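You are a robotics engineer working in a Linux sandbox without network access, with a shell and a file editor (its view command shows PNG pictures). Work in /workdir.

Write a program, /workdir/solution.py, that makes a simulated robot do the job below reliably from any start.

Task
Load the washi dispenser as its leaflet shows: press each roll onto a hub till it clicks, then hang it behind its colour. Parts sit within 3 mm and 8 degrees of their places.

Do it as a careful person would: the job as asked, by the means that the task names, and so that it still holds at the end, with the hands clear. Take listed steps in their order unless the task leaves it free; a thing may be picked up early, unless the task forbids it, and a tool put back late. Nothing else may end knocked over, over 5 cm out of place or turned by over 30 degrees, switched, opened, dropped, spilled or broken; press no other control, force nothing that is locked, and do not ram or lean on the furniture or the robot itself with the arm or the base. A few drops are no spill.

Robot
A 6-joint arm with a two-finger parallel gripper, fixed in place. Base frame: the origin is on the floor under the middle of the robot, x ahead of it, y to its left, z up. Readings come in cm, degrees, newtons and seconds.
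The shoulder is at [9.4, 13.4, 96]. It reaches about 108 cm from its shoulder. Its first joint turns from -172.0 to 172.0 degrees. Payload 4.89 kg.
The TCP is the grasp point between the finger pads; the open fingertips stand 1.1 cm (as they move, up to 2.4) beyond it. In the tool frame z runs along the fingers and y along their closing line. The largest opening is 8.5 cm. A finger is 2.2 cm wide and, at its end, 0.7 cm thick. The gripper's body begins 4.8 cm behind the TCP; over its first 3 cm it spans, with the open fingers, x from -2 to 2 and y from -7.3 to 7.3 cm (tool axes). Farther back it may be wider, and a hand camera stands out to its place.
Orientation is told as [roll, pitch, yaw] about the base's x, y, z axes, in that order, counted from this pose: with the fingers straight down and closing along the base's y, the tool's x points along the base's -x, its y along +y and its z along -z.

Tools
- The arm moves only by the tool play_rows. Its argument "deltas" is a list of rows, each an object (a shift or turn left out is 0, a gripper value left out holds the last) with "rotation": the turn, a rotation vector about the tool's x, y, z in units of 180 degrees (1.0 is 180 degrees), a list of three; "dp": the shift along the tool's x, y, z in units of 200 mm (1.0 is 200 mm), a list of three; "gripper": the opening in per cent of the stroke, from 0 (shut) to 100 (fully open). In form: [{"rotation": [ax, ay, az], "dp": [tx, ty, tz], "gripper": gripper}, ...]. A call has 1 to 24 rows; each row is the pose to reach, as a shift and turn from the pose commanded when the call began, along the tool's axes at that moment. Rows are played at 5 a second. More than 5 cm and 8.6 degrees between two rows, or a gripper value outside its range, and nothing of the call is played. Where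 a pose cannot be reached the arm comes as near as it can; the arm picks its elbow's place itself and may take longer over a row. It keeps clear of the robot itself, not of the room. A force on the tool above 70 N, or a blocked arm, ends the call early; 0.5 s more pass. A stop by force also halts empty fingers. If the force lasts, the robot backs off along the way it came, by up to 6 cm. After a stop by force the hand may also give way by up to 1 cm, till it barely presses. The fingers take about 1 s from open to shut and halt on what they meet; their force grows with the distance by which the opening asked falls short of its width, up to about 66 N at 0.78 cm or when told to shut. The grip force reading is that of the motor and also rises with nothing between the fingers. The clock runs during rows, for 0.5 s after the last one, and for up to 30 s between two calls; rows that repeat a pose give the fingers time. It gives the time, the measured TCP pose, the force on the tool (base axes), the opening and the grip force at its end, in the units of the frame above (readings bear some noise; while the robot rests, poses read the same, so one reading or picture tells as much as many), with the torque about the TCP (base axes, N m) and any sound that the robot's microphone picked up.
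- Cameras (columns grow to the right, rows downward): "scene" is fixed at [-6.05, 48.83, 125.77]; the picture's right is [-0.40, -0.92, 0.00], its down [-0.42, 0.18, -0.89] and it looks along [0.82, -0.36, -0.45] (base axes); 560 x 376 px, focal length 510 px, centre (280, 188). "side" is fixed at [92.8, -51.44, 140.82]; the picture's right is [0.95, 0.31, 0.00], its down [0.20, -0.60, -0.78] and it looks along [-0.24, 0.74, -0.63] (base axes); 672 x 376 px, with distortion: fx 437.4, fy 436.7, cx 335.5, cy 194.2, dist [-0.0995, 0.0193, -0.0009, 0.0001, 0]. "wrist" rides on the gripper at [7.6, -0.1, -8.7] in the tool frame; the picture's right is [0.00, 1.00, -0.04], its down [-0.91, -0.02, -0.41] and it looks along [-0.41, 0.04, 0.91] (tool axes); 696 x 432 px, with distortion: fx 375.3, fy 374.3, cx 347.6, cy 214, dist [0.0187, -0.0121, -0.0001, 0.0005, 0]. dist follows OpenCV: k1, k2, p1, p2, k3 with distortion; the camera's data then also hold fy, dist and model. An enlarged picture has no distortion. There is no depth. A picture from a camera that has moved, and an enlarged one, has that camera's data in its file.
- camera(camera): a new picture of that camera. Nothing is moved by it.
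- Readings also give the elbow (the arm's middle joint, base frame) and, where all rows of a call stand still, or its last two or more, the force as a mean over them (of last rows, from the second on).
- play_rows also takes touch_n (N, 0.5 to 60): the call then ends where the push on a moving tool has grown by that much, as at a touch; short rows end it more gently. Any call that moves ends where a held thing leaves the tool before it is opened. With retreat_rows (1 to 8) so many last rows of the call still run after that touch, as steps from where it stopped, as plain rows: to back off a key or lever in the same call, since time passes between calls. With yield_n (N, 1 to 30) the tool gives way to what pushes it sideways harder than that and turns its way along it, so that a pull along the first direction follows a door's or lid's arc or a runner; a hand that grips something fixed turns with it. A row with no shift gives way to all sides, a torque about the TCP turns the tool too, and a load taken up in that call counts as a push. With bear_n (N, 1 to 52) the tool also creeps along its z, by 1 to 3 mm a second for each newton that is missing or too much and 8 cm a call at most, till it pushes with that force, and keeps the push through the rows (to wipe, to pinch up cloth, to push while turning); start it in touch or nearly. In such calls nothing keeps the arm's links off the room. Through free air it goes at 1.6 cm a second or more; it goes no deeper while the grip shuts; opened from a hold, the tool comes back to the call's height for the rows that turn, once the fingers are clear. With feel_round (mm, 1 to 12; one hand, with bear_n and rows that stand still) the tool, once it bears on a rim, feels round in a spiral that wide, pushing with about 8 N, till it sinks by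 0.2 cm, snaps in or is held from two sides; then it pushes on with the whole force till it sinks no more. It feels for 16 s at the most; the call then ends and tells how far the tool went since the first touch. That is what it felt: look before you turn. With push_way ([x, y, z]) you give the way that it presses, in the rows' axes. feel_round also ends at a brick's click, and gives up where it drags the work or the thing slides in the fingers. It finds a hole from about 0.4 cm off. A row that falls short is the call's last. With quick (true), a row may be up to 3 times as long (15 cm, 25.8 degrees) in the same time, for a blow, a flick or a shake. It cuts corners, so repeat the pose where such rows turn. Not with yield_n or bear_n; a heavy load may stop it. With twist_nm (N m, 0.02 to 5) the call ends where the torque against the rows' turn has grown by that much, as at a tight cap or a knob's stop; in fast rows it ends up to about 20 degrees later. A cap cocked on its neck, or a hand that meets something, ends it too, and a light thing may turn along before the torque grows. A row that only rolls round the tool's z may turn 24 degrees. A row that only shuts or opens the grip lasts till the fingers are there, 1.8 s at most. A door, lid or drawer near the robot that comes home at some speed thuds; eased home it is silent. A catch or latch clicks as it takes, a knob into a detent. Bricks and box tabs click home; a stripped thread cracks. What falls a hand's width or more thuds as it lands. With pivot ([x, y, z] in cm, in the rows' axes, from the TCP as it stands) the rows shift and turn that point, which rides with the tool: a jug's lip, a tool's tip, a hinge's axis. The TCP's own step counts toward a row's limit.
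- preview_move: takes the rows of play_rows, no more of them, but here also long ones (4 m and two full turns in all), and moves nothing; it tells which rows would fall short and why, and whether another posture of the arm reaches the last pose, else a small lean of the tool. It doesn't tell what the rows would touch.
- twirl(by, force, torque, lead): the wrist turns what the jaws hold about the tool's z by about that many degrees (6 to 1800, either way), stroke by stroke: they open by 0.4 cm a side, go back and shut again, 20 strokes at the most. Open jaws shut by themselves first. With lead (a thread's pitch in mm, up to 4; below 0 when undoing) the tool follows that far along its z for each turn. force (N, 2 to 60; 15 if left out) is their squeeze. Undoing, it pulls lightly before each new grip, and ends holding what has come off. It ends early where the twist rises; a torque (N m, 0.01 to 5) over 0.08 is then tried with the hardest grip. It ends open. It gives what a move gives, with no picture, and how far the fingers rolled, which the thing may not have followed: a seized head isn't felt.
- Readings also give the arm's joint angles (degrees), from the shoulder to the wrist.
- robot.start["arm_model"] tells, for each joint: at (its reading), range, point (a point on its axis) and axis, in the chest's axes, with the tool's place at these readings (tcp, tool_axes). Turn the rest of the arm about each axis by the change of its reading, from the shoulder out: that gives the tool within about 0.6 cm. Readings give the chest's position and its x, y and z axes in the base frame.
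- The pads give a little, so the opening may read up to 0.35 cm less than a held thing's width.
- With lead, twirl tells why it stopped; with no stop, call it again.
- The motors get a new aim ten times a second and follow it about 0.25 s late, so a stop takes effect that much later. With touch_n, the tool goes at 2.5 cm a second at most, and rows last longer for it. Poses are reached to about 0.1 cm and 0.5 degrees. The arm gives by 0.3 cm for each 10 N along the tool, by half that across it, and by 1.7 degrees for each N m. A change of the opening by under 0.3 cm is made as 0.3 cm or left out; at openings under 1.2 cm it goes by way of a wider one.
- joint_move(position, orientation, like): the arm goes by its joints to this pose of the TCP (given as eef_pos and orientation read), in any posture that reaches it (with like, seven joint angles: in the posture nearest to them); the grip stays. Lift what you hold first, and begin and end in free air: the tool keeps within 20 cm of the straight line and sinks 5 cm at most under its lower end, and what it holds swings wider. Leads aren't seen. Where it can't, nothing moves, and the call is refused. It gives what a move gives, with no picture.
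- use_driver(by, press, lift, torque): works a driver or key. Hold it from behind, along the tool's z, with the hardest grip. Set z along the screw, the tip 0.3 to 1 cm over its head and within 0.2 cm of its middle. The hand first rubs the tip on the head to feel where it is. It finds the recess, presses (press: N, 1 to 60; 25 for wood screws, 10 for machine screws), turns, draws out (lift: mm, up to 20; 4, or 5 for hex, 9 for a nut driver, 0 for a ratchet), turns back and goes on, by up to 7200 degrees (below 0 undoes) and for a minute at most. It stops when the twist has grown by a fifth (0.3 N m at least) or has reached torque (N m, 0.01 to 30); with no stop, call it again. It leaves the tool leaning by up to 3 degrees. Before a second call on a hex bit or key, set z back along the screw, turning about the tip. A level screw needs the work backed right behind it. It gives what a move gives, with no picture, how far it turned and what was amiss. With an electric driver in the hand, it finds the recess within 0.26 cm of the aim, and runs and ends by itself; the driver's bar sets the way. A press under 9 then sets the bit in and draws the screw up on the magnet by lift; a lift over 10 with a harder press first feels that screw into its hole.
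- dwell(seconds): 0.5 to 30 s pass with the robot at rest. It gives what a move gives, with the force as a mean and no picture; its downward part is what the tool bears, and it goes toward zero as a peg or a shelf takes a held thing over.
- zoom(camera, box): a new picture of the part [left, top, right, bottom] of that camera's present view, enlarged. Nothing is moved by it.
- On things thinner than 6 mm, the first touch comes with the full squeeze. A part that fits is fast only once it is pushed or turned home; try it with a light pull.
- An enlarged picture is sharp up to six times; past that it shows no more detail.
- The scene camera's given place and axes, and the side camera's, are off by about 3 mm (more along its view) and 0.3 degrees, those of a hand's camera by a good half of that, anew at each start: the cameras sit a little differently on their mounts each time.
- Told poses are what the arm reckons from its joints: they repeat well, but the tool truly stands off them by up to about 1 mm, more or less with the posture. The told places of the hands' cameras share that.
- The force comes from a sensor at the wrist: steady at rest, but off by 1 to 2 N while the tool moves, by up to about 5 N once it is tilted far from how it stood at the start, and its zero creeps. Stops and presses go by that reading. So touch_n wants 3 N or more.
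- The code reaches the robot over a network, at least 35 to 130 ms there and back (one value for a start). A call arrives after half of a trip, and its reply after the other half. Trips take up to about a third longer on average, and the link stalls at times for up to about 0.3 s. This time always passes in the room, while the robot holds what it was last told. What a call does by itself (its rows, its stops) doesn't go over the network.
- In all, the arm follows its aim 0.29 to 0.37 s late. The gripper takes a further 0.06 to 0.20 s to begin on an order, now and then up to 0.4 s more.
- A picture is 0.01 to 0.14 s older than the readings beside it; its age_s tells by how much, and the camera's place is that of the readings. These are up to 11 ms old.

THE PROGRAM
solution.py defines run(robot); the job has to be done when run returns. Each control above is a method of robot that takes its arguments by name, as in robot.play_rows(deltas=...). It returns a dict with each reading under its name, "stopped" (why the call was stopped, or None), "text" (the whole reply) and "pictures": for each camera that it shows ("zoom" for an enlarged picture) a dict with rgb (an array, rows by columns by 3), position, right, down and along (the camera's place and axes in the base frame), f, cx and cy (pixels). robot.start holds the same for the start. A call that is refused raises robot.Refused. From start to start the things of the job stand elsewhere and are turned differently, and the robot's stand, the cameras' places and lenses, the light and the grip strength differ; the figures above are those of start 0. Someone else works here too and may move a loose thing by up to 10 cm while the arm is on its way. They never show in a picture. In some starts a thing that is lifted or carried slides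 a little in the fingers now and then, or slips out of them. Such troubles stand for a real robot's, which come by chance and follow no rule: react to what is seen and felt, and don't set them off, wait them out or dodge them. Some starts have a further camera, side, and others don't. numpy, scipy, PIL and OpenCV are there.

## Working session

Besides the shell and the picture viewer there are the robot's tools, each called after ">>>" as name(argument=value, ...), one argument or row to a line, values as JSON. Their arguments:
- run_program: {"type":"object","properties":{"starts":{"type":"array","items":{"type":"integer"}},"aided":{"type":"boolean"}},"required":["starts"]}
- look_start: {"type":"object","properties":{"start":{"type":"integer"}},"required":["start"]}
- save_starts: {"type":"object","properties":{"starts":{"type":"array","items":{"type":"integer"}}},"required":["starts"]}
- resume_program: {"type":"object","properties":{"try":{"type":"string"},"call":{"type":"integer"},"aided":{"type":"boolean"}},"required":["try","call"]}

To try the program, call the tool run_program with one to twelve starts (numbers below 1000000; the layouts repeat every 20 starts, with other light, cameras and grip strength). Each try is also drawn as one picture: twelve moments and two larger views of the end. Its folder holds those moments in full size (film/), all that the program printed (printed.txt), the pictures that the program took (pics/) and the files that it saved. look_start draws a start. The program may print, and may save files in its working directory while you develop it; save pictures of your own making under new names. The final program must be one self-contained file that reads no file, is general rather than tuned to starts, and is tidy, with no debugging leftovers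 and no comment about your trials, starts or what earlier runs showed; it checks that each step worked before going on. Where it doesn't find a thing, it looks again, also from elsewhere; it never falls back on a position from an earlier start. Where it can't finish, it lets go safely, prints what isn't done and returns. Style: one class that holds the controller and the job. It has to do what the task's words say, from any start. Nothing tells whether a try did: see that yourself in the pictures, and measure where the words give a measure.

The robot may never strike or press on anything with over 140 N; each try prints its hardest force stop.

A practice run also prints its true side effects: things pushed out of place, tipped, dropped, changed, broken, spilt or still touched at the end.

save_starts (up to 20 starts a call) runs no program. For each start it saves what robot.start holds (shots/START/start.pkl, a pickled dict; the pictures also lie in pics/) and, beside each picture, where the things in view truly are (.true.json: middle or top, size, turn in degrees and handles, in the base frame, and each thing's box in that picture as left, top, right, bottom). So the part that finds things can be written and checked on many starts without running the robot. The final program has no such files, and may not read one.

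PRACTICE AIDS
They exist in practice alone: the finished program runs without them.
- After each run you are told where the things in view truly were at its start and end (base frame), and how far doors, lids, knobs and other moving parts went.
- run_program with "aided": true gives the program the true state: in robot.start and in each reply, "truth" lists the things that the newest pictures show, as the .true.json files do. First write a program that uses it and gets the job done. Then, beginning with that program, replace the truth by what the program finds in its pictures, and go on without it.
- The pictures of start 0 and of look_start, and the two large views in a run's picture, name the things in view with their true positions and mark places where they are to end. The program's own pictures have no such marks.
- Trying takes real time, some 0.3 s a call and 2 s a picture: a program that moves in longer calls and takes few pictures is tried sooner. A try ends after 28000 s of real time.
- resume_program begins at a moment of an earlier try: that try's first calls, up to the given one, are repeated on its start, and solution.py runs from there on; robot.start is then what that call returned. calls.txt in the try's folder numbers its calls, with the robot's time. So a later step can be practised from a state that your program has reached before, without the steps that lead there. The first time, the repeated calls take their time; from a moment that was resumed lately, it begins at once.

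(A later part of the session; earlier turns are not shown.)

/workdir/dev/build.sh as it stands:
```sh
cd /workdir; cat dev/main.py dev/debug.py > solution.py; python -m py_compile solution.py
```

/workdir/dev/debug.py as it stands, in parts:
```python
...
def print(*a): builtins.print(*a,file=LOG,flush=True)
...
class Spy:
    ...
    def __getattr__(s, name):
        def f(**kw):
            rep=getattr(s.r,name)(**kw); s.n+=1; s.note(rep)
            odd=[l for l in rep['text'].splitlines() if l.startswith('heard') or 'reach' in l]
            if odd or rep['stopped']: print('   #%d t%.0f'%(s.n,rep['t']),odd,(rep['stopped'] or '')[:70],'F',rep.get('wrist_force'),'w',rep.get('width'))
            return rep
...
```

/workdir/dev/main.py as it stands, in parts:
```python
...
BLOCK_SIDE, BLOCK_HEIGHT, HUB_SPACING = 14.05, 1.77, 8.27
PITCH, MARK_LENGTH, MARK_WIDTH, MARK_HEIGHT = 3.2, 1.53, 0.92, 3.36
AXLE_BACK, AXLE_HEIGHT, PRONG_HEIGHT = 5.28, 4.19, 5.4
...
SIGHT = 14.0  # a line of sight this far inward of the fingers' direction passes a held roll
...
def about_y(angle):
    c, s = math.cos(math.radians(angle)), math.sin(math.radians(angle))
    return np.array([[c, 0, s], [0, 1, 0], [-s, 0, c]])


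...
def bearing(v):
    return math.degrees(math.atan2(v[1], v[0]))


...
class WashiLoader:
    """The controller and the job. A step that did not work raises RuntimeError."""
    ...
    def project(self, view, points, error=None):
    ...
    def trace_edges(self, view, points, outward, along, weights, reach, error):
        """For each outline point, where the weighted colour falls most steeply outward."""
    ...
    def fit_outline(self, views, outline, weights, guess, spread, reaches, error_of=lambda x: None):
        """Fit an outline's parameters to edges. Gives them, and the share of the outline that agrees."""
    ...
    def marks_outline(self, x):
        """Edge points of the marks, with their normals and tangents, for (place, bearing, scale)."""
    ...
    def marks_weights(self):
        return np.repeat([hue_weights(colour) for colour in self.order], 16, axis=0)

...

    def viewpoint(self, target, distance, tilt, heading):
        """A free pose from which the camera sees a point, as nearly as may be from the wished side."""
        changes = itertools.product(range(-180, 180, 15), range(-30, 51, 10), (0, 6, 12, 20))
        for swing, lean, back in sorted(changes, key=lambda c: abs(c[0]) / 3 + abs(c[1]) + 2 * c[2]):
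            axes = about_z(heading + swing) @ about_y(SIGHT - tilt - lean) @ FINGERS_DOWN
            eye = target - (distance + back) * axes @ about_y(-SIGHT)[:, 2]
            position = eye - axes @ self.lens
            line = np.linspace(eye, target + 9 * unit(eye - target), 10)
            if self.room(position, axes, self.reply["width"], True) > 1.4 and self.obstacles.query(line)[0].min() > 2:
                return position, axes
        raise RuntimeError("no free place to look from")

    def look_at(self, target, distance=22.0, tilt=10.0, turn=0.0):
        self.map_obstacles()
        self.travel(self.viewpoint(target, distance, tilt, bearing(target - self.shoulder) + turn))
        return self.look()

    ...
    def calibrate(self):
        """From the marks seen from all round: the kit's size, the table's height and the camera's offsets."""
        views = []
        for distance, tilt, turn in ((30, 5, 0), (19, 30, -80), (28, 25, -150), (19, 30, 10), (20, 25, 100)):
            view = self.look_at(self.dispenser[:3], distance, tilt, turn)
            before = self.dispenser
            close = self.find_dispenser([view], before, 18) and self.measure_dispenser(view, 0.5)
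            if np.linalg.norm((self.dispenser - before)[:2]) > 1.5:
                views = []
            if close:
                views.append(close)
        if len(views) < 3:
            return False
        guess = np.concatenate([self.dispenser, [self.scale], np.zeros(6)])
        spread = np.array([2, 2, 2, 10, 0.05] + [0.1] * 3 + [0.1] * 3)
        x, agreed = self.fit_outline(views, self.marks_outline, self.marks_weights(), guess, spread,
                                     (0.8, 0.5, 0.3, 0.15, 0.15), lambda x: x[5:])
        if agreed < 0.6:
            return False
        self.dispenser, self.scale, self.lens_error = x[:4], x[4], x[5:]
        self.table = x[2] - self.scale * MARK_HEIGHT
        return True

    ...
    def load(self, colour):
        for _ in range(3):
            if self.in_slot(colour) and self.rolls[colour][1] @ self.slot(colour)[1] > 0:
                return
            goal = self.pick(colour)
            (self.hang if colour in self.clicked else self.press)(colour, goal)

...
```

>>> run_program(
  starts=[2,6,3,7,14,11,9,16],
  aided=true,
)

```text
start 2: the program ran to its end; ended at 94 s after 62 calls; force stops 0; side effects: none; picture: runs/010_start2/film.png
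truly, at the start (base frame, cm): washi dispenser middle [41.0, -51.5, 76.4], turned -91.0 degrees; tape hub middle [34.8, -21.4, 76.4], turned -144.0 degrees; tape hub middle [42.8, -19.5, 76.4], turned 85.0 degrees; tape hub middle [36.7, -29.5, 76.4], turned 99.0 degrees; tape hub middle [44.7, -27.6, 76.4], turned 137.0 degrees; red washi roll middle [49.7, -60.2, 74.5], turned 115.0 degrees; orange washi roll middle [45.1, -75.3, 74.5], turned 63.0 degrees; green washi roll middle [58.7, -65.8, 74.5], turned 66.0 degrees; blue washi roll middle [40.8, -66.3, 74.5], turned 152.0 degrees; hub block middle [39.7, -24.5, 74.6], turned -77.0 degrees; dispenser leaflet middle [70.1, -39.5, 86.9], turned -97.0 degrees
truly, at the end (base frame, cm): washi dispenser middle [41.0, -51.5, 76.4], turned -91.0 degrees; tape hub middle [34.8, -21.4, 76.4], turned -144.0 degrees; tape hub middle [42.8, -19.5, 76.4], turned 85.0 degrees; tape hub middle [36.7, -29.5, 76.4], turned 99.0 degrees; tape hub middle [44.7, -27.6, 76.4], turned 137.0 degrees; red washi roll middle [49.7, -60.2, 74.5], turned 115.0 degrees; orange washi roll middle [45.1, -75.3, 74.5], turned 63.0 degrees; green washi roll middle [58.7, -65.8, 74.5], turned 66.0 degrees; blue washi roll middle [40.8, -66.3, 74.5], turned 152.0 degrees; hub block middle [39.7, -24.5, 74.6], turned -77.0 degrees; dispenser leaflet middle [70.1, -39.5, 86.9], turned -97.0 degrees

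start 6: the program ran to its end; ended at 93 s after 62 calls; force stops 0; side effects: none; picture: runs/010_start6/film.png
truly, at the start (base frame, cm): washi dispenser middle [69.3, 9.6, 75.6], turned 89.0 degrees; tape hub middle [45.8, 10.9, 75.6], turned -99.0 degrees; tape hub middle [47.1, 18.9, 75.6], turned -119.0 degrees; tape hub middle [53.8, 9.6, 75.6], turned 47.0 degrees; tape hub middle [55.2, 17.6, 75.6], turned 40.0 degrees; red washi roll middle [84.9, -20.6, 73.6], turned 136.0 degrees; orange washi roll middle [74.1, -11.0, 73.6], turned 126.0 degrees; green washi roll middle [97.2, 0.3, 73.6], turned 127.0 degrees; blue washi roll middle [82.1, -5.0, 73.6], turned -55.0 degrees; hub block middle [50.5, 14.3, 73.8], turned -9.0 degrees
truly, at the end (base frame, cm): washi dispenser middle [69.3, 9.6, 75.6], turned 89.0 degrees; tape hub middle [45.8, 10.9, 75.6], turned -99.0 degrees; tape hub middle [47.1, 18.9, 75.6], turned -119.0 degrees; tape hub middle [53.8, 9.6, 75.6], turned 47.0 degrees; tape hub middle [55.2, 17.6, 75.6], turned 40.0 degrees; red washi roll middle [84.9, -20.6, 73.6], turned 136.0 degrees; orange washi roll middle [74.1, -11.0, 73.6], turned 126.0 degrees; green washi roll middle [97.2, 0.3, 73.6], turned 127.0 degrees; blue washi roll middle [82.1, -5.0, 73.6], turned -55.0 degrees; hub block middle [50.5, 14.3, 73.8], turned -9.0 degrees; dispenser leaflet middle [95.4, 28.8, 85.5], turned -18.0 degrees

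start 3: the program ran to its end; ended at 94 s after 62 calls; force stops 0; side effects: none; picture: runs/010_start3/film.png
truly, at the start (base frame, cm): washi dispenser middle [79.0, 16.9, 75.4], turned -8.0 degrees; tape hub middle [54.7, 21.5, 75.4], turned -79.0 degrees; tape hub middle [55.9, 29.4, 75.4], turned -132.0 degrees; tape hub middle [62.6, 20.3, 75.4], turned 67.0 degrees; tape hub middle [63.7, 28.2, 75.4], turned 68.0 degrees; red washi roll middle [108.1, -2.4, 73.5], turned -176.0 degrees; orange washi roll middle [93.0, 7.8, 73.5], turned 169.0 degrees; green washi roll middle [97.5, 12.9, 73.5], turned 112.0 degrees; blue washi roll middle [80.7, 2.9, 73.5], turned 136.0 degrees
truly, at the end (base frame, cm): washi dispenser middle [79.0, 16.9, 75.4], turned -8.0 degrees; tape hub middle [54.7, 21.5, 75.4], turned -79.0 degrees; tape hub middle [55.9, 29.4, 75.4], turned -132.0 degrees; tape hub middle [62.6, 20.3, 75.4], turned 67.0 degrees; tape hub middle [63.7, 28.2, 75.4], turned 68.0 degrees; red washi roll middle [108.1, -2.4, 73.5], turned -176.0 degrees; orange washi roll middle [93.0, 7.8, 73.5], turned 169.0 degrees; green washi roll middle [97.5, 12.9, 73.5], turned 112.0 degrees; blue washi roll middle [80.7, 2.9, 73.5], turned 136.0 degrees; hub block middle [59.2, 24.9, 73.7], turned -8.0 degrees; dispenser leaflet middle [104.9, 31.3, 85.3], turned -47.0 degrees; letter o block middle [56.4, 44.4, 74.3], turned -18.0 degrees

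start 7: the program ran to its end; ended at 96 s after 62 calls; force stops 0; side effects: none; picture: runs/010_start7/film.png
truly, at the start (base frame, cm): washi dispenser middle [76.5, -13.7, 75.2], turned 36.0 degrees; tape hub middle [58.5, 2.2, 75.2], turned -115.0 degrees; tape hub middle [65.3, 6.4, 75.2], turned -36.0 degrees; tape hub middle [62.7, -4.6, 75.2], turned -143.0 degrees; tape hub middle [69.5, -0.4, 75.2], turned -138.0 degrees; red washi roll middle [78.5, -33.5, 73.3], turned 124.0 degrees; orange washi roll middle [87.6, -32.4, 73.3], turned -25.0 degrees; green washi roll middle [94.1, -26.9, 73.3], turned -91.0 degrees; blue washi roll middle [89.1, -16.4, 73.3], turned 133.0 degrees; hub block middle [64.0, 0.9, 73.5], turned -59.0 degrees
truly, at the end (base frame, cm): washi dispenser middle [76.5, -13.7, 75.2], turned 36.0 degrees; tape hub middle [58.5, 2.2, 75.2], turned -115.0 degrees; tape hub middle [65.3, 6.4, 75.2], turned -36.0 degrees; tape hub middle [62.7, -4.6, 75.2], turned -143.0 degrees; tape hub middle [69.5, -0.4, 75.2], turned -138.0 degrees; red washi roll middle [78.5, -33.5, 73.3], turned 124.0 degrees; orange washi roll middle [87.6, -32.4, 73.3], turned -25.0 degrees; green washi roll middle [94.1, -26.9, 73.3], turned -91.0 degrees; blue washi roll middle [89.1, -16.4, 73.3], turned 133.0 degrees; dispenser leaflet middle [94.0, 4.5, 86.3], turned -50.0 degrees; hub block middle [64.0, 0.9, 73.5], turned -59.0 degrees

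start 14: the program ran to its end; ended at 97 s after 62 calls; force stops 0; side effects: none; picture: runs/010_start14/film.png
truly, at the start (base frame, cm): washi dispenser middle [68.9, -16.2, 76.0], turned 47.0 degrees; tape hub middle [45.3, -7.6, 76.0], turned -70.0 degrees; tape hub middle [52.0, -3.8, 76.0], turned 36.0 degrees; tape hub middle [49.0, -14.4, 76.0], turned -122.0 degrees; tape hub middle [55.8, -10.6, 76.0], turned -78.0 degrees; red washi roll middle [86.0, -38.3, 74.1], turned 130.0 degrees; orange washi roll middle [95.4, -25.3, 74.1], turned 155.0 degrees; green washi roll middle [73.3, -26.5, 74.1], turned 56.0 degrees; blue washi roll middle [66.2, -33.7, 74.1], turned 166.0 degrees; letter o block middle [54.4, 20.9, 74.9], turned -108.0 degrees; letter r block middle [47.5, 26.8, 74.9], turned -6.0 degrees; locking collar middle [40.4, 17.9, 73.9], turned -75.0 degrees; dispenser leaflet middle [75.4, 5.3, 86.4], turned -50.0 degrees; letter v block middle [40.3, 33.3, 74.8], turned -84.0 degrees; hub block middle [50.5, -9.1, 74.3], turned -61.0 degrees; type holder middle [35.2, 44.2, 74.7], turned -97.0 degrees
truly, at the end (base frame, cm): washi dispenser middle [68.9, -16.2, 76.0], turned 47.0 degrees; tape hub middle [45.3, -7.6, 76.0], turned -70.0 degrees; tape hub middle [52.0, -3.8, 76.0], turned 36.0 degrees; tape hub middle [49.0, -14.4, 76.0], turned -122.0 degrees; tape hub middle [55.8, -10.6, 76.0], turned -78.0 degrees; red washi roll middle [86.0, -38.3, 74.1], turned 130.0 degrees; orange washi roll middle [95.4, -25.3, 74.1], turned 155.0 degrees; green washi roll middle [73.3, -26.5, 74.1], turned 56.0 degrees; blue washi roll middle [66.2, -33.7, 74.1], turned 166.0 degrees; dispenser leaflet middle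 [75.4, 5.3, 86.4], turned -50.0 degrees; hub block middle [50.5, -9.1, 74.3], turned -61.0 degrees; letter o block middle [54.4, 20.9, 74.9], turned -108.0 degrees

start 11: the program ran to its end; ended at 95 s after 62 calls; force stops 0; side effects: none; picture: runs/010_start11/film.png
truly, at the start (base frame, cm): washi dispenser middle [79.8, -8.0, 75.0], turned -14.0 degrees; tape hub middle [63.3, 8.4, 75.0], turned -120.0 degrees; tape hub middle [70.1, 12.3, 75.0], turned 178.0 degrees; tape hub middle [67.2, 1.6, 75.0], turned -76.0 degrees; tape hub middle [73.9, 5.5, 75.0], turned -75.0 degrees; red washi roll middle [101.5, -23.1, 73.2], turned 127.0 degrees; orange washi roll middle [91.0, -18.4, 73.2], turned -49.0 degrees; green washi roll middle [82.9, -26.8, 73.2], turned -143.0 degrees; blue washi roll middle [93.7, -31.6, 73.2], turned 148.0 degrees; hub block middle [68.6, 6.9, 73.3], turned -60.0 degrees; locking collar middle [43.6, 27.5, 72.9], turned -86.0 degrees; letter o block middle [51.0, 34.6, 73.8], turned -54.0 degrees; letter r block middle [47.9, 40.9, 73.9], turned -64.0 degrees
truly, at the end (base frame, cm): washi dispenser middle [79.8, -8.0, 75.0], turned -14.0 degrees; tape hub middle [63.3, 8.4, 75.0], turned -120.0 degrees; tape hub middle [70.1, 12.3, 75.0], turned 178.0 degrees; tape hub middle [67.2, 1.6, 75.0], turned -76.0 degrees; tape hub middle [73.9, 5.5, 75.0], turned -75.0 degrees; red washi roll middle [101.5, -23.1, 73.2], turned 127.0 degrees; orange washi roll middle [91.0, -18.4, 73.2], turned -49.0 degrees; green washi roll middle [82.9, -26.8, 73.2], turned -143.0 degrees; blue washi roll middle [93.7, -31.6, 73.2], turned 148.0 degrees; hub block middle [68.6, 6.9, 73.3], turned -60.0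 degrees; dispenser leaflet middle [98.0, 12.7, 86.7], turned -53.0 degrees

start 9: the program ran to its end; ended at 96 s after 62 calls; force stops 0; side effects: none; picture: runs/010_start9/film.png
truly, at the start (base frame, cm): washi dispenser middle [64.3, 10.4, 75.8], turned -87.0 degrees; tape hub middle [51.6, 37.4, 75.8], turned 106.0 degrees; tape hub middle [59.4, 40.1, 75.8], turned 164.0 degrees; tape hub middle [54.3, 29.6, 75.8], turned -154.0 degrees; tape hub middle [62.2, 32.3, 75.8], turned -77.0 degrees; red washi roll middle [95.6, 3.5, 73.8], turned -169.0 degrees; orange washi roll middle [76.3, -0.7, 73.8], turned 166.0 degrees; green washi roll middle [86.6, 11.8, 73.8], turned -46.0 degrees; blue washi roll middle [80.8, 23.0, 73.8], turned -15.0 degrees; hub block middle [56.9, 34.8, 73.9], turned -71.0 degrees; letter o block middle [37.7, 52.1, 74.4], turned -63.0 degrees; locking collar middle [24.3, 44.4, 73.5], turned -31.0 degrees; dispenser leaflet middle [84.6, 43.9, 86.5], turned -45.0 degrees
truly, at the end (base frame, cm): washi dispenser middle [64.3, 10.4, 75.8], turned -87.0 degrees; tape hub middle [51.6, 37.4, 75.8], turned 106.0 degrees; tape hub middle [59.4, 40.1, 75.8], turned 164.0 degrees; tape hub middle [54.3, 29.6, 75.8], turned -154.0 degrees; tape hub middle [62.2, 32.3, 75.8], turned -77.0 degrees; red washi roll middle [95.6, 3.5, 73.8], turned -169.0 degrees; orange washi roll middle [76.3, -0.7, 73.8], turned 166.0 degrees; green washi roll middle [86.6, 11.8, 73.8], turned -46.0 degrees; blue washi roll middle [80.8, 23.0, 73.8], turned -15.0 degrees; hub block middle [56.9, 34.8, 73.9], turned -71.0 degrees; dispenser leaflet middle [84.6, 43.9, 86.5], turned -45.0 degrees

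start 16: the program ran to its end; ended at 97 s after 62 calls; force stops 0; side effects: none; picture: runs/010_start16/film.png
truly, at the start (base frame, cm): washi dispenser middle [66.4, -13.9, 75.3], turned 2.0 degrees; tape hub middle [54.5, 5.9, 75.3], turned 98.0 degrees; tape hub middle [62.4, 7.7, 75.3], turned 72.0 degrees; tape hub middle [56.3, -2.0, 75.3], turned -76.0 degrees; tape hub middle [64.2, -0.2, 75.3], turned -124.0 degrees; red washi roll middle [94.5, -25.1, 73.3], turned -70.0 degrees; orange washi roll middle [83.8, -42.6, 73.3], turned -130.0 degrees; green washi roll middle [89.1, -20.5, 73.3], turned 170.0 degrees; blue washi roll middle [80.3, -30.2, 73.3], turned 104.0 degrees; hub block middle [59.4, 2.9, 73.5], turned -77.0 degrees
truly, at the end (base frame, cm): washi dispenser middle [66.4, -13.9, 75.3], turned 2.0 degrees; tape hub middle [54.5, 5.9, 75.3], turned 98.0 degrees; tape hub middle [62.4, 7.7, 75.3], turned 72.0 degrees; tape hub middle [56.3, -2.0, 75.3], turned -76.0 degrees; tape hub middle [64.2, -0.2, 75.3], turned -124.0 degrees; red washi roll middle [94.5, -25.1, 73.3], turned -70.0 degrees; orange washi roll middle [83.8, -42.6, 73.3], turned -130.0 degrees; green washi roll middle [89.1, -20.5, 73.3], turned 170.0 degrees; blue washi roll middle [80.3, -30.2, 73.3], turned 104.0 degrees; hub block middle [59.4, 2.9, 73.5], turned -77.0 degrees; dispenser leaflet middle [95.3, 0.1, 86.3], turned -41.0 degrees; letter o block middle [59.9, 25.3, 74.1], turned -102.0 degrees
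```

```bash
cd /workdir && head -8 runs/010_start6/log.txt; tail -qn2 runs/010_*/log.txt | grep .
```

```text
0 moved [-0.01, 0.0, 0.0] [0.0, 0.0, 0.0]
11 moved [0.0, 0.0, 0.0] [-0.1, 0.0, -0.0]
-11 moved [0.01, 0.0, -0.01] [0.0, 0.0, 0.0]
0 moved [0.01, -0.01, 0.01] [0.0, 0.0, 0.0]
0 moved [0.0, 0.0, 0.0] [-0.0, 0.1, -0.0]
0 moved [0.0, 0.0, 0.0] [0.0, 0.0, 0.0]
0 moved [0.0, 0.0, 0.0] [0.0, 0.0, 0.0]
0 moved [0.0, 0.0, 0.0] [0.0, 0.0, 0.0]
KeyError
KeyError
KeyError
KeyError
KeyError
KeyError
KeyError
KeyError
```

```bash
cd /workdir && cat > dev/ld.py <<'EOF'
import sys,glob,pickle,time; sys.path.insert(0,'dev')
import main
from main import *
np.set_printoptions(suppress=True,linewidth=200)
def ld(f):
    st,kw=pickle.load(open(f,'rb')); w=WashiLoader.__new__(WashiLoader); w.__dict__.update(st)
    for v in kw.get('views',[]): v['rgb']=np.float32(v['rgb'])
    return w,kw
EOF
cat > dev/t4.py <<'EOF'
from ld import *
subsets=[(0,1,2,3,4,5,6,7),(0,4,5,6,7),(1,2,4,5,6,7),(1,2,3,4,5,6,7),(1,2,4,6,7)]
for f in sorted(glob.glob('runs/010*/d*calib.pkl')):
    w,kw=ld(f); T=kw['truth']; D=T['washi dispenser']
    st=(D['size'][0]+D['size'][1]+T['hub block']['size'][0])/(13.93+9.67+14.05)
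    zt=np.mean([D['foot_top_z'][0],D['foot_top_z'][1]-5.4*st,D['centre'][2]-2.7*st,T['red washi roll']['centre'][2]-.73*st,T['hub block']['centre'][2]-.885*st])
    print(f[5:16],'true s %.3f'%st,D['size'],T['hub block']['size'],D['foot_top_z'])
    for sub in subsets:
        V=[kw['views'][i] for i in sub if kw['views'][i]]
        guess=np.concatenate([w.dispenser,[w.scale],np.zeros(6)]); spread=np.array([2,2,2,10,.05]+[.1]*6)
        x,ag=w.fit_outline(V,w.marks_outline,w.marks_weights(),guess,spread,(0.8,0.5,0.3,0.15,0.15),lambda x:x[5:])
        s=''
        if len(sub)==8:
            P,O,A=w.marks_outline(x); res=[]
            for v in V:
                fo,n,g,_=w.trace_edges(v,P,O,A,w.marks_weights(),0.15,x[5:]); o=w.project(v,P+0.01*O,x[5:])-w.project(v,P,x[5:])
                m=((fo-w.project(v,P,x[5:]))*o).sum(1)/(o*o).sum(1)*.01; res.append(m.reshape(4,2,8))
            res=np.array(res); s='edge bias %s rms %s'%(res.mean((0,1,3)).round(3),res.std((1,2,3)).round(3))
        print('   ',sub,'ds %.3f dz %.2f'%(x[4]-st,x[2]-x[4]*MARK_HEIGHT-zt),x[5:].round(2),s)
EOF
python dev/t4.py
```

```text
010_start11 true s 0.948 [13.2, 9.2, 5.1] [13.3, 13.3, 1.7] [72.5, 77.6]
    (0, 1, 2, 3, 4, 5, 6, 7) ds -0.003 dz 0.00 [-0.1   0.15  0.04  0.04  0.04 -0.16] edge bias [-0.018  0.008] rms [0.022 0.019 0.017 0.018 0.018 0.021 0.023 0.018]
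    (0, 4, 5, 6, 7) ds -0.001 dz -0.04 [-0.08  0.1   0.01 -0.08 -0.04 -0.02] 
    (1, 2, 4, 5, 6, 7) ds -0.002 dz -0.04 [-0.11  0.1   0.04 -0.06  0.09 -0.15] 
    (1, 2, 3, 4, 5, 6, 7) ds -0.002 dz -0.01 [-0.12  0.14  0.01  0.02  0.1  -0.15] 
    (1, 2, 4, 6, 7) ds -0.003 dz -0.02 [-0.1   0.13  0.06  0.    0.04 -0.16] 
010_start14 true s 0.946 [13.2, 9.1, 5.1] [13.3, 13.3, 1.7] [73.4, 78.5]
    (0, 1, 2, 3, 4, 5, 6, 7) ds -0.003 dz 0.02 [-0.01  0.02 -0.06  0.18 -0.12  0.1 ] edge bias [-0.013  0.011] rms [0.014 0.015 0.014 0.016 0.015 0.019 0.013 0.019]
    (0, 4, 5, 6, 7) ds -0.004 dz -0.02 [-0.03 -0.05 -0.01  0.05 -0.02 -0.01] 
    (1, 2, 4, 5, 6, 7) ds -0.002 dz -0.05 [-0.   -0.05 -0.02  0.07 -0.12  0.06] 
    (1, 2, 3, 4, 5, 6, 7) ds -0.003 dz 0.02 [-0.01  0.02 -0.06  0.18 -0.12  0.1 ] 
    (1, 2, 4, 6, 7) ds -0.002 dz -0.05 [-0.01 -0.05 -0.02  0.06 -0.1   0.06] 
010_start16 true s 0.983 [13.7, 9.5, 5.3] [13.8, 13.8, 1.7] [72.6, 77.9]
    (0, 1, 2, 3, 4, 5, 6, 7) ds -0.007 dz 0.08 [-0.11  0.23  0.37 -0.03  0.15  0.1 ] edge bias [-0.017  0.006] rms [0.019 0.017 0.013 0.041 0.034 0.052 0.054 0.017]
    (0, 4, 5, 6, 7) ds 0.008 dz -0.02 [-0.07  0.27  0.1  -0.09  0.02 -0.  ] 
    (1, 2, 4, 5, 6, 7) ds -0.004 dz 0.05 [-0.09  0.22  0.38 -0.01  0.09  0.09] 
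    (1, 2, 3, 4, 5, 6, 7) ds -0.008 dz 0.08 [-0.11  0.24  0.37 -0.    0.14  0.12] 
    (1, 2, 4, 6, 7) ds -0.004 dz 0.05 [-0.09  0.22  0.38 -0.    0.09  0.1 ] 
010_start2/ true s 1.004 [14.0, 9.7, 5.4] [14.1, 14.1, 1.8] [73.7, 79.1]
    (0, 1, 2, 3, 4, 5, 6, 7) ds -0.007 dz 0.00 [-0.01 -0.11  0.23 -0.04  0.03  0.21] edge bias [-0.021  0.003] rms [0.033 0.018 0.039 0.056 0.018 0.015 0.043 0.018]
    (0, 4, 5, 6, 7) ds -0.003 dz 0.12 [ 0.    0.01  0.07 -0.01  0.02 -0.02] 
    (1, 2, 4, 5, 6, 7) ds -0.007 dz 0.05 [-0.01 -0.03  0.21  0.11  0.02  0.17] 
    (1, 2, 3, 4, 5, 6, 7) ds -0.006 dz -0.02 [ 0.02 -0.1   0.24  0.03 -0.08  0.18] 
    (1, 2, 4, 6, 7) ds -0.008 dz 0.05 [-0.01 -0.04  0.22  0.1   0.01  0.17] 
010_start3/ true s 0.972 [13.5, 9.4, 5.2] [13.7, 13.7, 1.7] [72.8, 78.1]
    (0, 1, 2, 3, 4, 5, 6, 7) ds -0.008 dz 0.08 [ 0.12  0.02 -0.38 -0.03  0.12 -0.05] edge bias [-0.013  0.012] rms [0.017 0.016 0.018 0.018 0.021 0.016 0.014 0.017]
    (0, 4, 5, 6, 7) ds -0.020 dz 0.11 [ 0.18 -0.06 -0.1  -0.04 -0.02 -0.  ] 
    (1, 2, 4, 5, 6, 7) ds -0.008 dz 0.07 [ 0.13 -0.01 -0.36 -0.09  0.11 -0.07] 
    (1, 2, 3, 4, 5, 6, 7) ds -0.008 dz 0.08 [ 0.11  0.01 -0.37 -0.06  0.14 -0.06] 
    (1, 2, 4, 6, 7) ds -0.008 dz 0.06 [ 0.13 -0.02 -0.36 -0.09  0.1  -0.06] 
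010_start6/ true s 0.993 [13.8, 9.6, 5.3] [14.0, 14.0, 1.7] [72.9, 78.3]
    (0, 1, 2, 3, 4, 5, 6, 7) ds -0.005 dz -0.04 [ 0.14 -0.   -0.53 -0.07 -0.37 -0.17] edge bias [-0.016  0.006] rms [0.015 0.019 0.016 0.024 0.041 0.016 0.02  0.04 ]
    (0, 4, 5, 6, 7) ds -0.029 dz 0.02 [ 0.02 -0.1  -0.06 -0.02 -0.13 -0.06] 
    (1, 2, 4, 5, 6, 7) ds -0.005 dz -0.09 [ 0.11 -0.04 -0.5  -0.11 -0.3  -0.21] 
    (1, 2, 3, 4, 5, 6, 7) ds -0.005 dz -0.04 [ 0.14 -0.01 -0.53 -0.08 -0.36 -0.17] 
    (1, 2, 4, 6, 7) ds -0.005 dz -0.07 [ 0.11 -0.02 -0.51 -0.07 -0.29 -0.21] 
010_start7/ true s 0.972 [13.5, 9.4, 5.2] [13.7, 13.7, 1.7] [72.6, 77.8]
    (0, 1, 2, 3, 4, 5, 6, 7) ds -0.007 dz -0.04 [-0.06  0.19  0.15  0.12 -0.02 -0.13] edge bias [-0.022  0.004] rms [0.016 0.024 0.019 0.02  0.027 0.022 0.019 0.019]
    (0, 4, 5, 6, 7) ds -0.000 dz -0.24 [-0.11  0.01  0.14 -0.13  0.08  0.  ] 
    (1, 2, 4, 5, 6, 7) ds -0.007 dz -0.15 [-0.1   0.06  0.24 -0.04  0.09 -0.12] 
    (1, 2, 3, 4, 5, 6, 7) ds -0.006 dz -0.03 [-0.07  0.19  0.15  0.11 -0.01 -0.13] 
    (1, 2, 4, 6, 7) ds -0.006 dz -0.09 [-0.06  0.1   0.19 -0.05 -0.01 -0.13] 
010_start9/ true s 1.007 [14.0, 9.7, 5.4] [14.2, 14.2, 1.8] [73.0, 78.5]
    (0, 1, 2, 3, 4, 5, 6, 7) ds -0.003 dz 0.04 [ 0.06  0.04  0.25 -0.05  0.21 -0.04] edge bias [-0.017  0.007] rms [0.014 0.017 0.017 0.027 0.03  0.015 0.026 0.021]
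    (0, 4, 5, 6, 7) ds 0.006 dz -0.03 [ 0.05  0.05  0.1  -0.08  0.23 -0.02] 
    (1, 2, 4, 5, 6, 7) ds -0.003 dz 0.05 [ 0.05  0.06  0.25 -0.02  0.24 -0.03] 
    (1, 2, 3, 4, 5, 6, 7) ds -0.004 dz 0.05 [ 0.06  0.04  0.25 -0.05  0.22 -0.04] 
    (1, 2, 4, 6, 7) ds -0.004 dz 0.09 [ 0.05  0.08  0.22 -0.02  0.23  0.04] 
```

```bash
cd /workdir && python - <<'EOF'
s=open('dev/main.py').read()
s=s.replace("3.2, 1.53, 0.92, 3.36","3.2, 1.545, 0.885, 3.36")
s=s.replace("def viewpoint(self, target, distance, tilt, heading):","def viewpoint(self, target, distance, tilt, heading, aside):")
s=s.replace("eye = target - (distance + back) * axes @ about_y(-SIGHT)[:, 2]\n","eye = target - (distance + back) * axes @ about_y(-SIGHT)[:, 2] + aside * axes[:, 1]\n")
s=s.replace("tilt=10.0, turn=0.0):","tilt=10.0, turn=0.0, aside=0.0):")
s=s.replace("bearing(target - self.shoulder) + turn))","bearing(target - self.shoulder) + turn, aside))")
s=s.replace('''        for distance, tilt, turn in ((30, 5, 0), (19, 30, -80), (28, 25, -150), (19, 30, 10), (20, 25, 100)):
            view = self.look_at(self.dispenser[:3], distance, tilt, turn)
''','''        for stand in ((26, 5, 0, 11), (26, 5, 0, -11), (19, 25, -160), (19, 30, -80), (17, 5, 0), (19, 30, 10),
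                      (19, 25, 100)):
            view = self.look_at(self.dispenser[:3], *stand)
''')
s=s.replace("[2, 2, 2, 10, 0.05] + [0.1] * 3 + [0.1] * 3","[2, 2, 2, 10, 0.05, 0.1, 0.1, 0.25, 0.1, 0.1, 0.1]")
open('dev/main.py','w').write(s)
s=open('dev/debug.py').read()
s=s.replace("(rep['stopped'] or '')[:70]","(rep['stopped'] or '').replace('the force on the tool changed by as much as was asked','TOUCH')[:(24 if 'by as much' in (rep['stopped'] or '') else 200)]")
open('dev/debug.py','w').write(s)
EOF
sh dev/build.sh; rm -rf runs/008*
```

```text
(no output)
```

>>> run_program(
  starts=[3,7,14,11,0,1,4,5],
  aided=true,
)

```text
start 3: the program ran to its end; ended at 174 s after 102 calls; force stops 0; side effects: washi roll1 is still touched; picture: runs/011_start3/film.png
truly, at the start (base frame, cm): washi dispenser middle [79.0, 16.9, 75.4], turned -8.0 degrees; tape hub middle [54.7, 21.5, 75.4], turned -79.0 degrees; tape hub middle [55.9, 29.4, 75.4], turned -132.0 degrees; tape hub middle [62.6, 20.3, 75.4], turned 67.0 degrees; tape hub middle [63.7, 28.2, 75.4], turned 68.0 degrees; red washi roll middle [108.1, -2.4, 73.5], turned -176.0 degrees; orange washi roll middle [93.0, 7.8, 73.5], turned 169.0 degrees; green washi roll middle [97.5, 12.9, 73.5], turned 112.0 degrees; blue washi roll middle [80.7, 2.9, 73.5], turned 136.0 degrees
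truly, at the end (base frame, cm): washi dispenser middle [79.0, 16.9, 75.4], turned -8.0 degrees; tape hub middle [54.7, 21.4, 75.4], turned -79.0 degrees; tape hub middle [74.6, 18.7, 77.0], turned -98.0 degrees; tape hub middle [62.6, 20.3, 75.4], turned 67.0 degrees; tape hub middle [63.7, 28.2, 75.4], turned 68.0 degrees; red washi roll middle [74.6, 18.7, 77.0], turned -98.0 degrees; orange washi roll middle [54.7, 21.4, 78.4], turned 179.0 degrees; green washi roll middle [97.5, 12.9, 73.5], turned 112.0 degrees; blue washi roll middle [80.7, 2.9, 73.5], turned 136.0 degrees; hub block middle [59.2, 24.9, 73.7], turned -8.0 degrees; letter o block middle [56.4, 44.4, 74.3], turned -18.0 degrees; letter r block middle [49.7, 48.5, 74.3], turned -34.0 degrees; locking collar middle [36.1, 43.1, 73.3], turned -64.0 degrees; letter v block middle [44.9, 56.8, 74.2], turned 20.0 degrees

start 7: the program ran to its end; ended at 181 s after 103 calls; force stops 0; side effects: washi roll1 is still touched; picture: runs/011_start7/film.png
truly, at the start (base frame, cm): washi dispenser middle [76.5, -13.7, 75.2], turned 36.0 degrees; tape hub middle [58.5, 2.2, 75.2], turned -115.0 degrees; tape hub middle [65.3, 6.4, 75.2], turned -36.0 degrees; tape hub middle [62.7, -4.6, 75.2], turned -143.0 degrees; tape hub middle [69.5, -0.4, 75.2], turned -138.0 degrees; red washi roll middle [78.5, -33.5, 73.3], turned 124.0 degrees; orange washi roll middle [87.6, -32.4, 73.3], turned -25.0 degrees; green washi roll middle [94.1, -26.9, 73.3], turned -91.0 degrees; blue washi roll middle [89.1, -16.4, 73.3], turned 133.0 degrees; hub block middle [64.0, 0.9, 73.5], turned -59.0 degrees
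truly, at the end (base frame, cm): washi dispenser middle [76.5, -13.7, 75.2], turned 36.0 degrees; tape hub middle [58.5, 2.3, 75.2], turned -116.0 degrees; tape hub middle [65.3, 6.4, 75.2], turned -36.0 degrees; tape hub middle [72.0, -15.5, 76.8], turned 126.0 degrees; tape hub middle [69.5, -0.4, 75.2], turned -138.0 degrees; red washi roll middle [72.0, -15.5, 76.8], turned 126.0 degrees; orange washi roll middle [58.4, 2.3, 78.1], turned -79.0 degrees; green washi roll middle [94.1, -26.9, 73.3], turned -91.0 degrees; blue washi roll middle [89.1, -16.4, 73.3], turned 133.0 degrees; hub block middle [64.0, 0.9, 73.5], turned -59.0 degrees; letter o block middle [57.1, 27.7, 74.0], turned -14.0 degrees; locking collar middle [38.2, 25.7, 73.1], turned -62.0 degrees; letter r block middle [53.7, 34.2, 74.1], turned -57.0 degrees; dispenser leaflet middle [94.0, 4.5, 86.3], turned -50.0 degrees; letter v block middle [42.6, 39.3, 74.0], turned -15.0 degrees

start 14: the program ran to its end; ended at 163 s after 88 calls; force stops 0; side effects: none; picture: runs/011_start14/film.png
truly, at the start (base frame, cm): washi dispenser middle [68.9, -16.2, 76.0], turned 47.0 degrees; tape hub middle [45.3, -7.6, 76.0], turned -70.0 degrees; tape hub middle [52.0, -3.8, 76.0], turned 36.0 degrees; tape hub middle [49.0, -14.4, 76.0], turned -122.0 degrees; tape hub middle [55.8, -10.6, 76.0], turned -78.0 degrees; red washi roll middle [86.0, -38.3, 74.1], turned 130.0 degrees; orange washi roll middle [95.4, -25.3, 74.1], turned 155.0 degrees; green washi roll middle [73.3, -26.5, 74.1], turned 56.0 degrees; blue washi roll middle [66.2, -33.7, 74.1], turned 166.0 degrees; letter o block middle [54.4, 20.9, 74.9], turned -108.0 degrees; letter r block middle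 [47.5, 26.8, 74.9], turned -6.0 degrees; locking collar middle [40.4, 17.9, 73.9], turned -75.0 degrees; dispenser leaflet middle [75.4, 5.3, 86.4], turned -50.0 degrees; letter v block middle [40.3, 33.3, 74.8], turned -84.0 degrees; hub block middle [50.5, -9.1, 74.3], turned -61.0 degrees; type holder middle [35.2, 44.2, 74.7], turned -97.0 degrees
truly, at the end (base frame, cm): washi dispenser middle [68.9, -16.2, 76.0], turned 47.0 degrees; tape hub middle [45.3, -7.6, 76.0], turned -70.0 degrees; tape hub middle [52.0, -3.8, 76.0], turned 36.0 degrees; tape hub middle [64.9, -18.7, 77.5], turned 137.0 degrees; tape hub middle [55.8, -10.6, 76.0], turned -78.0 degrees; red washi roll middle [64.9, -18.7, 77.5], turned -43.0 degrees; orange washi roll middle [88.9, -19.2, 74.1], turned 150.0 degrees; green washi roll middle [73.3, -26.5, 74.1], turned 56.0 degrees; blue washi roll middle [66.2, -33.7, 74.1], turned 166.0 degrees; dispenser leaflet middle [75.4, 5.3, 86.4], turned -50.0 degrees

start 11: the program ran to its end; ended at 112 s after 64 calls; force stops 0; side effects: washi roll0 is still touched; picture: runs/011_start11/film.png
truly, at the start (base frame, cm): washi dispenser middle [79.8, -8.0, 75.0], turned -14.0 degrees; tape hub middle [63.3, 8.4, 75.0], turned -120.0 degrees; tape hub middle [70.1, 12.3, 75.0], turned 178.0 degrees; tape hub middle [67.2, 1.6, 75.0], turned -76.0 degrees; tape hub middle [73.9, 5.5, 75.0], turned -75.0 degrees; red washi roll middle [101.5, -23.1, 73.2], turned 127.0 degrees; orange washi roll middle [91.0, -18.4, 73.2], turned -49.0 degrees; green washi roll middle [82.9, -26.8, 73.2], turned -143.0 degrees; blue washi roll middle [93.7, -31.6, 73.2], turned 148.0 degrees; hub block middle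 [68.6, 6.9, 73.3], turned -60.0 degrees; locking collar middle [43.6, 27.5, 72.9], turned -86.0 degrees; letter o block middle [51.0, 34.6, 73.8], turned -54.0 degrees; letter r block middle [47.9, 40.9, 73.9], turned -64.0 degrees
truly, at the end (base frame, cm): washi dispenser middle [79.8, -8.0, 75.0], turned -14.0 degrees; tape hub middle [63.3, 8.4, 75.0], turned -120.0 degrees; tape hub middle [70.1, 12.3, 75.0], turned 178.0 degrees; tape hub middle [67.2, 1.6, 75.0], turned -76.0 degrees; tape hub middle [73.9, 5.5, 75.0], turned -75.0 degrees; red washi roll middle [70.2, 12.2, 78.0], turned 86.0 degrees; orange washi roll middle [91.0, -18.4, 73.2], turned -49.0 degrees; green washi roll middle [82.9, -26.8, 73.2], turned -143.0 degrees; blue washi roll middle [93.7, -31.6, 73.2], turned 148.0 degrees; hub block middle [68.6, 6.9, 73.3], turned -60.0 degrees; dispenser leaflet middle [98.0, 12.7, 86.7], turned -53.0 degrees; letter o block middle [51.0, 34.6, 73.8], turned -54.0 degrees; locking collar middle [43.6, 27.5, 72.9], turned -86.0 degrees; letter r block middle [47.9, 40.9, 73.9], turned -64.0 degrees; letter v block middle [46.7, 48.5, 73.9], turned -84.0 degrees

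start 0: the program ran to its end; ended at 142 s after 80 calls; force stops 0; side effects: washi roll0 is still touched; picture: runs/011_start0/film.png
truly, at the start (base frame, cm): washi dispenser middle [74.0, 19.8, 75.9], turned -117.0 degrees; tape hub middle [46.5, 33.6, 75.9], turned 167.0 degrees; tape hub middle [51.3, 39.8, 75.9], turned 77.0 degrees; tape hub middle [52.7, 28.7, 75.9], turned -31.0 degrees; tape hub middle [57.6, 35.0, 75.9], turned 86.0 degrees; red washi roll middle [100.0, 10.8, 74.1], turned 134.0 degrees; orange washi roll middle [78.5, -1.3, 74.1], turned -164.0 degrees; green washi roll middle [89.4, -6.5, 74.1], turned -57.0 degrees; blue washi roll middle [84.8, 9.4, 74.1], turned 138.0 degrees
truly, at the end (base frame, cm): washi dispenser middle [74.0, 19.8, 75.9], turned -117.0 degrees; tape hub middle [46.5, 33.6, 75.9], turned 167.0 degrees; tape hub middle [51.3, 39.8, 75.9], turned 77.0 degrees; tape hub middle [77.2, 23.2, 83.8], turned 159.0 degrees; tape hub middle [57.6, 35.0, 75.9], turned 86.0 degrees; red washi roll middle [77.2, 23.2, 83.8], turned 153.0 degrees; orange washi roll middle [78.5, -1.3, 74.1], turned -164.0 degrees; green washi roll middle [89.4, -6.5, 74.1], turned -57.0 degrees; blue washi roll middle [84.8, 9.4, 74.1], turned 138.0 degrees; dispenser leaflet middle [88.9, 42.4, 86.5], turned -51.0 degrees; hub block middle [52.0, 34.3, 74.2], turned -38.0 degrees

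start 1: the program ran to its end; ended at 111 s after 64 calls; force stops 0; side effects: washi roll0 is still touched; picture: runs/011_start1/film.png
truly, at the start (base frame, cm): washi dispenser middle [69.6, -18.9, 75.9], turned -59.0 degrees; tape hub middle [43.0, -4.7, 75.9], turned -147.0 degrees; tape hub middle [50.5, -1.9, 75.9], turned 17.0 degrees; tape hub middle [45.8, -12.2, 75.9], turned 72.0 degrees; tape hub middle [53.3, -9.4, 75.9], turned -74.0 degrees; red washi roll middle [83.4, -29.0, 73.9], turned 83.0 degrees; orange washi roll middle [79.1, -45.9, 73.9], turned -124.0 degrees; green washi roll middle [74.6, -38.0, 73.9], turned 69.0 degrees; blue washi roll middle [87.5, -35.0, 73.9], turned -51.0 degrees; hub block middle [48.2, -7.1, 74.1], turned -70.0 degrees; locking collar middle [35.9, 17.9, 73.7], turned -28.0 degrees
truly, at the end (base frame, cm): washi dispenser middle [69.6, -18.9, 75.9], turned -59.0 degrees; tape hub middle [43.0, -4.7, 75.9], turned -147.0 degrees; tape hub middle [50.5, -1.9, 75.9], turned 17.0 degrees; tape hub middle [45.8, -12.1, 75.9], turned 72.0 degrees; tape hub middle [53.3, -9.4, 75.9], turned -74.0 degrees; red washi roll middle [45.8, -12.1, 78.8], turned 3.0 degrees; orange washi roll middle [79.1, -45.9, 73.9], turned -124.0 degrees; green washi roll middle [74.6, -38.0, 73.9], turned 69.0 degrees; blue washi roll middle [87.5, -35.0, 73.9], turned -51.0 degrees; hub block middle [48.2, -7.1, 74.1], turned -70.0 degrees; locking collar middle [35.9, 17.9, 73.7], turned -28.0 degrees; letter r block middle [48.1, 21.8, 74.6], turned -98.0 degrees; letter o block middle [57.3, 23.6, 74.7], turned -111.0 degrees; letter v block middle [41.9, 29.5, 74.7], turned -28.0 degrees

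start 4: the program ran to its end; ended at 48 s after 28 calls; force stops 0; side effects: none; picture: runs/011_start4/film.png
truly, at the start (base frame, cm): washi dispenser middle [35.6, -52.9, 75.8], turned -41.0 degrees; tape hub middle [29.4, -27.3, 75.8], turned 64.0 degrees; tape hub middle [37.5, -29.0, 75.8], turned -46.0 degrees; tape hub middle [27.7, -35.3, 75.8], turned 165.0 degrees; tape hub middle [35.7, -37.1, 75.8], turned -81.0 degrees; red washi roll middle [28.2, -73.4, 73.8], turned 62.0 degrees; orange washi roll middle [22.5, -79.9, 73.8], turned -150.0 degrees; green washi roll middle [49.6, -85.2, 73.8], turned 120.0 degrees; blue washi roll middle [23.6, -66.4, 73.8], turned 137.0 degrees; letter o block middle [53.7, -18.2, 74.5], turned -103.0 degrees; hub block middle [32.6, -32.2, 74.0], turned -102.0 degrees; dispenser leaflet middle [65.2, -47.3, 86.7], turned -78.0 degrees; locking collar middle [43.4, -6.4, 73.6], turned -117.0 degrees; letter r block middle [53.0, -4.3, 74.4], turned -101.0 degrees; letter v block middle [54.3, 5.6, 74.5], turned -95.0 degrees
truly, at the end (base frame, cm): washi dispenser middle [35.6, -52.9, 75.8], turned -41.0 degrees; tape hub middle [29.4, -27.3, 75.8], turned 64.0 degrees; tape hub middle [37.5, -29.0, 75.8], turned -46.0 degrees; tape hub middle [27.7, -35.3, 75.8], turned 165.0 degrees; tape hub middle [35.7, -37.1, 75.8], turned -81.0 degrees; red washi roll middle [28.2, -73.4, 73.8], turned 62.0 degrees; orange washi roll middle [22.5, -79.9, 73.8], turned -150.0 degrees; green washi roll middle [49.6, -85.2, 73.8], turned 120.0 degrees; blue washi roll middle [23.6, -66.4, 73.8], turned 137.0 degrees

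start 5: the program ran to its end; ended at 94 s after 54 calls; force stops 0; side effects: washi roll0 is still touched; picture: runs/011_start5/film.png
truly, at the start (base frame, cm): washi dispenser middle [62.6, 34.0, 76.4], turned 17.0 degrees; tape hub middle [37.0, 35.2, 76.4], turned -164.0 degrees; tape hub middle [37.5, 43.3, 76.4], turned 149.0 degrees; tape hub middle [45.1, 34.7, 76.4], turned 169.0 degrees; tape hub middle [45.6, 42.8, 76.4], turned 81.0 degrees; red washi roll middle [80.3, 31.2, 74.5], turned 150.0 degrees; orange washi roll middle [90.3, 41.5, 74.5], turned -11.0 degrees; green washi roll middle [80.0, 42.3, 74.5], turned -171.0 degrees; blue washi roll middle [84.7, 47.7, 74.5], turned -138.0 degrees; hub block middle [41.3, 39.0, 74.7], turned -3.0 degrees
truly, at the end (base frame, cm): washi dispenser middle [62.6, 34.0, 76.4], turned 17.0 degrees; tape hub middle [37.0, 35.2, 76.4], turned -164.0 degrees; tape hub middle [37.5, 43.3, 76.4], turned 149.0 degrees; tape hub middle [45.1, 34.7, 76.4], turned 169.0 degrees; tape hub middle [45.6, 42.8, 76.4], turned 81.0 degrees; red washi roll middle [80.1, 25.4, 74.5], turned 150.0 degrees; orange washi roll middle [90.3, 41.5, 74.5], turned -11.0 degrees; green washi roll middle [80.0, 42.3, 74.5], turned -171.0 degrees; blue washi roll middle [84.7, 47.7, 74.5], turned -138.0 degrees; hub block middle [41.3, 39.0, 74.7], turned -3.0 degrees; dispenser leaflet middle [54.7, 67.2, 88.1], turned -18.0 degrees
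```

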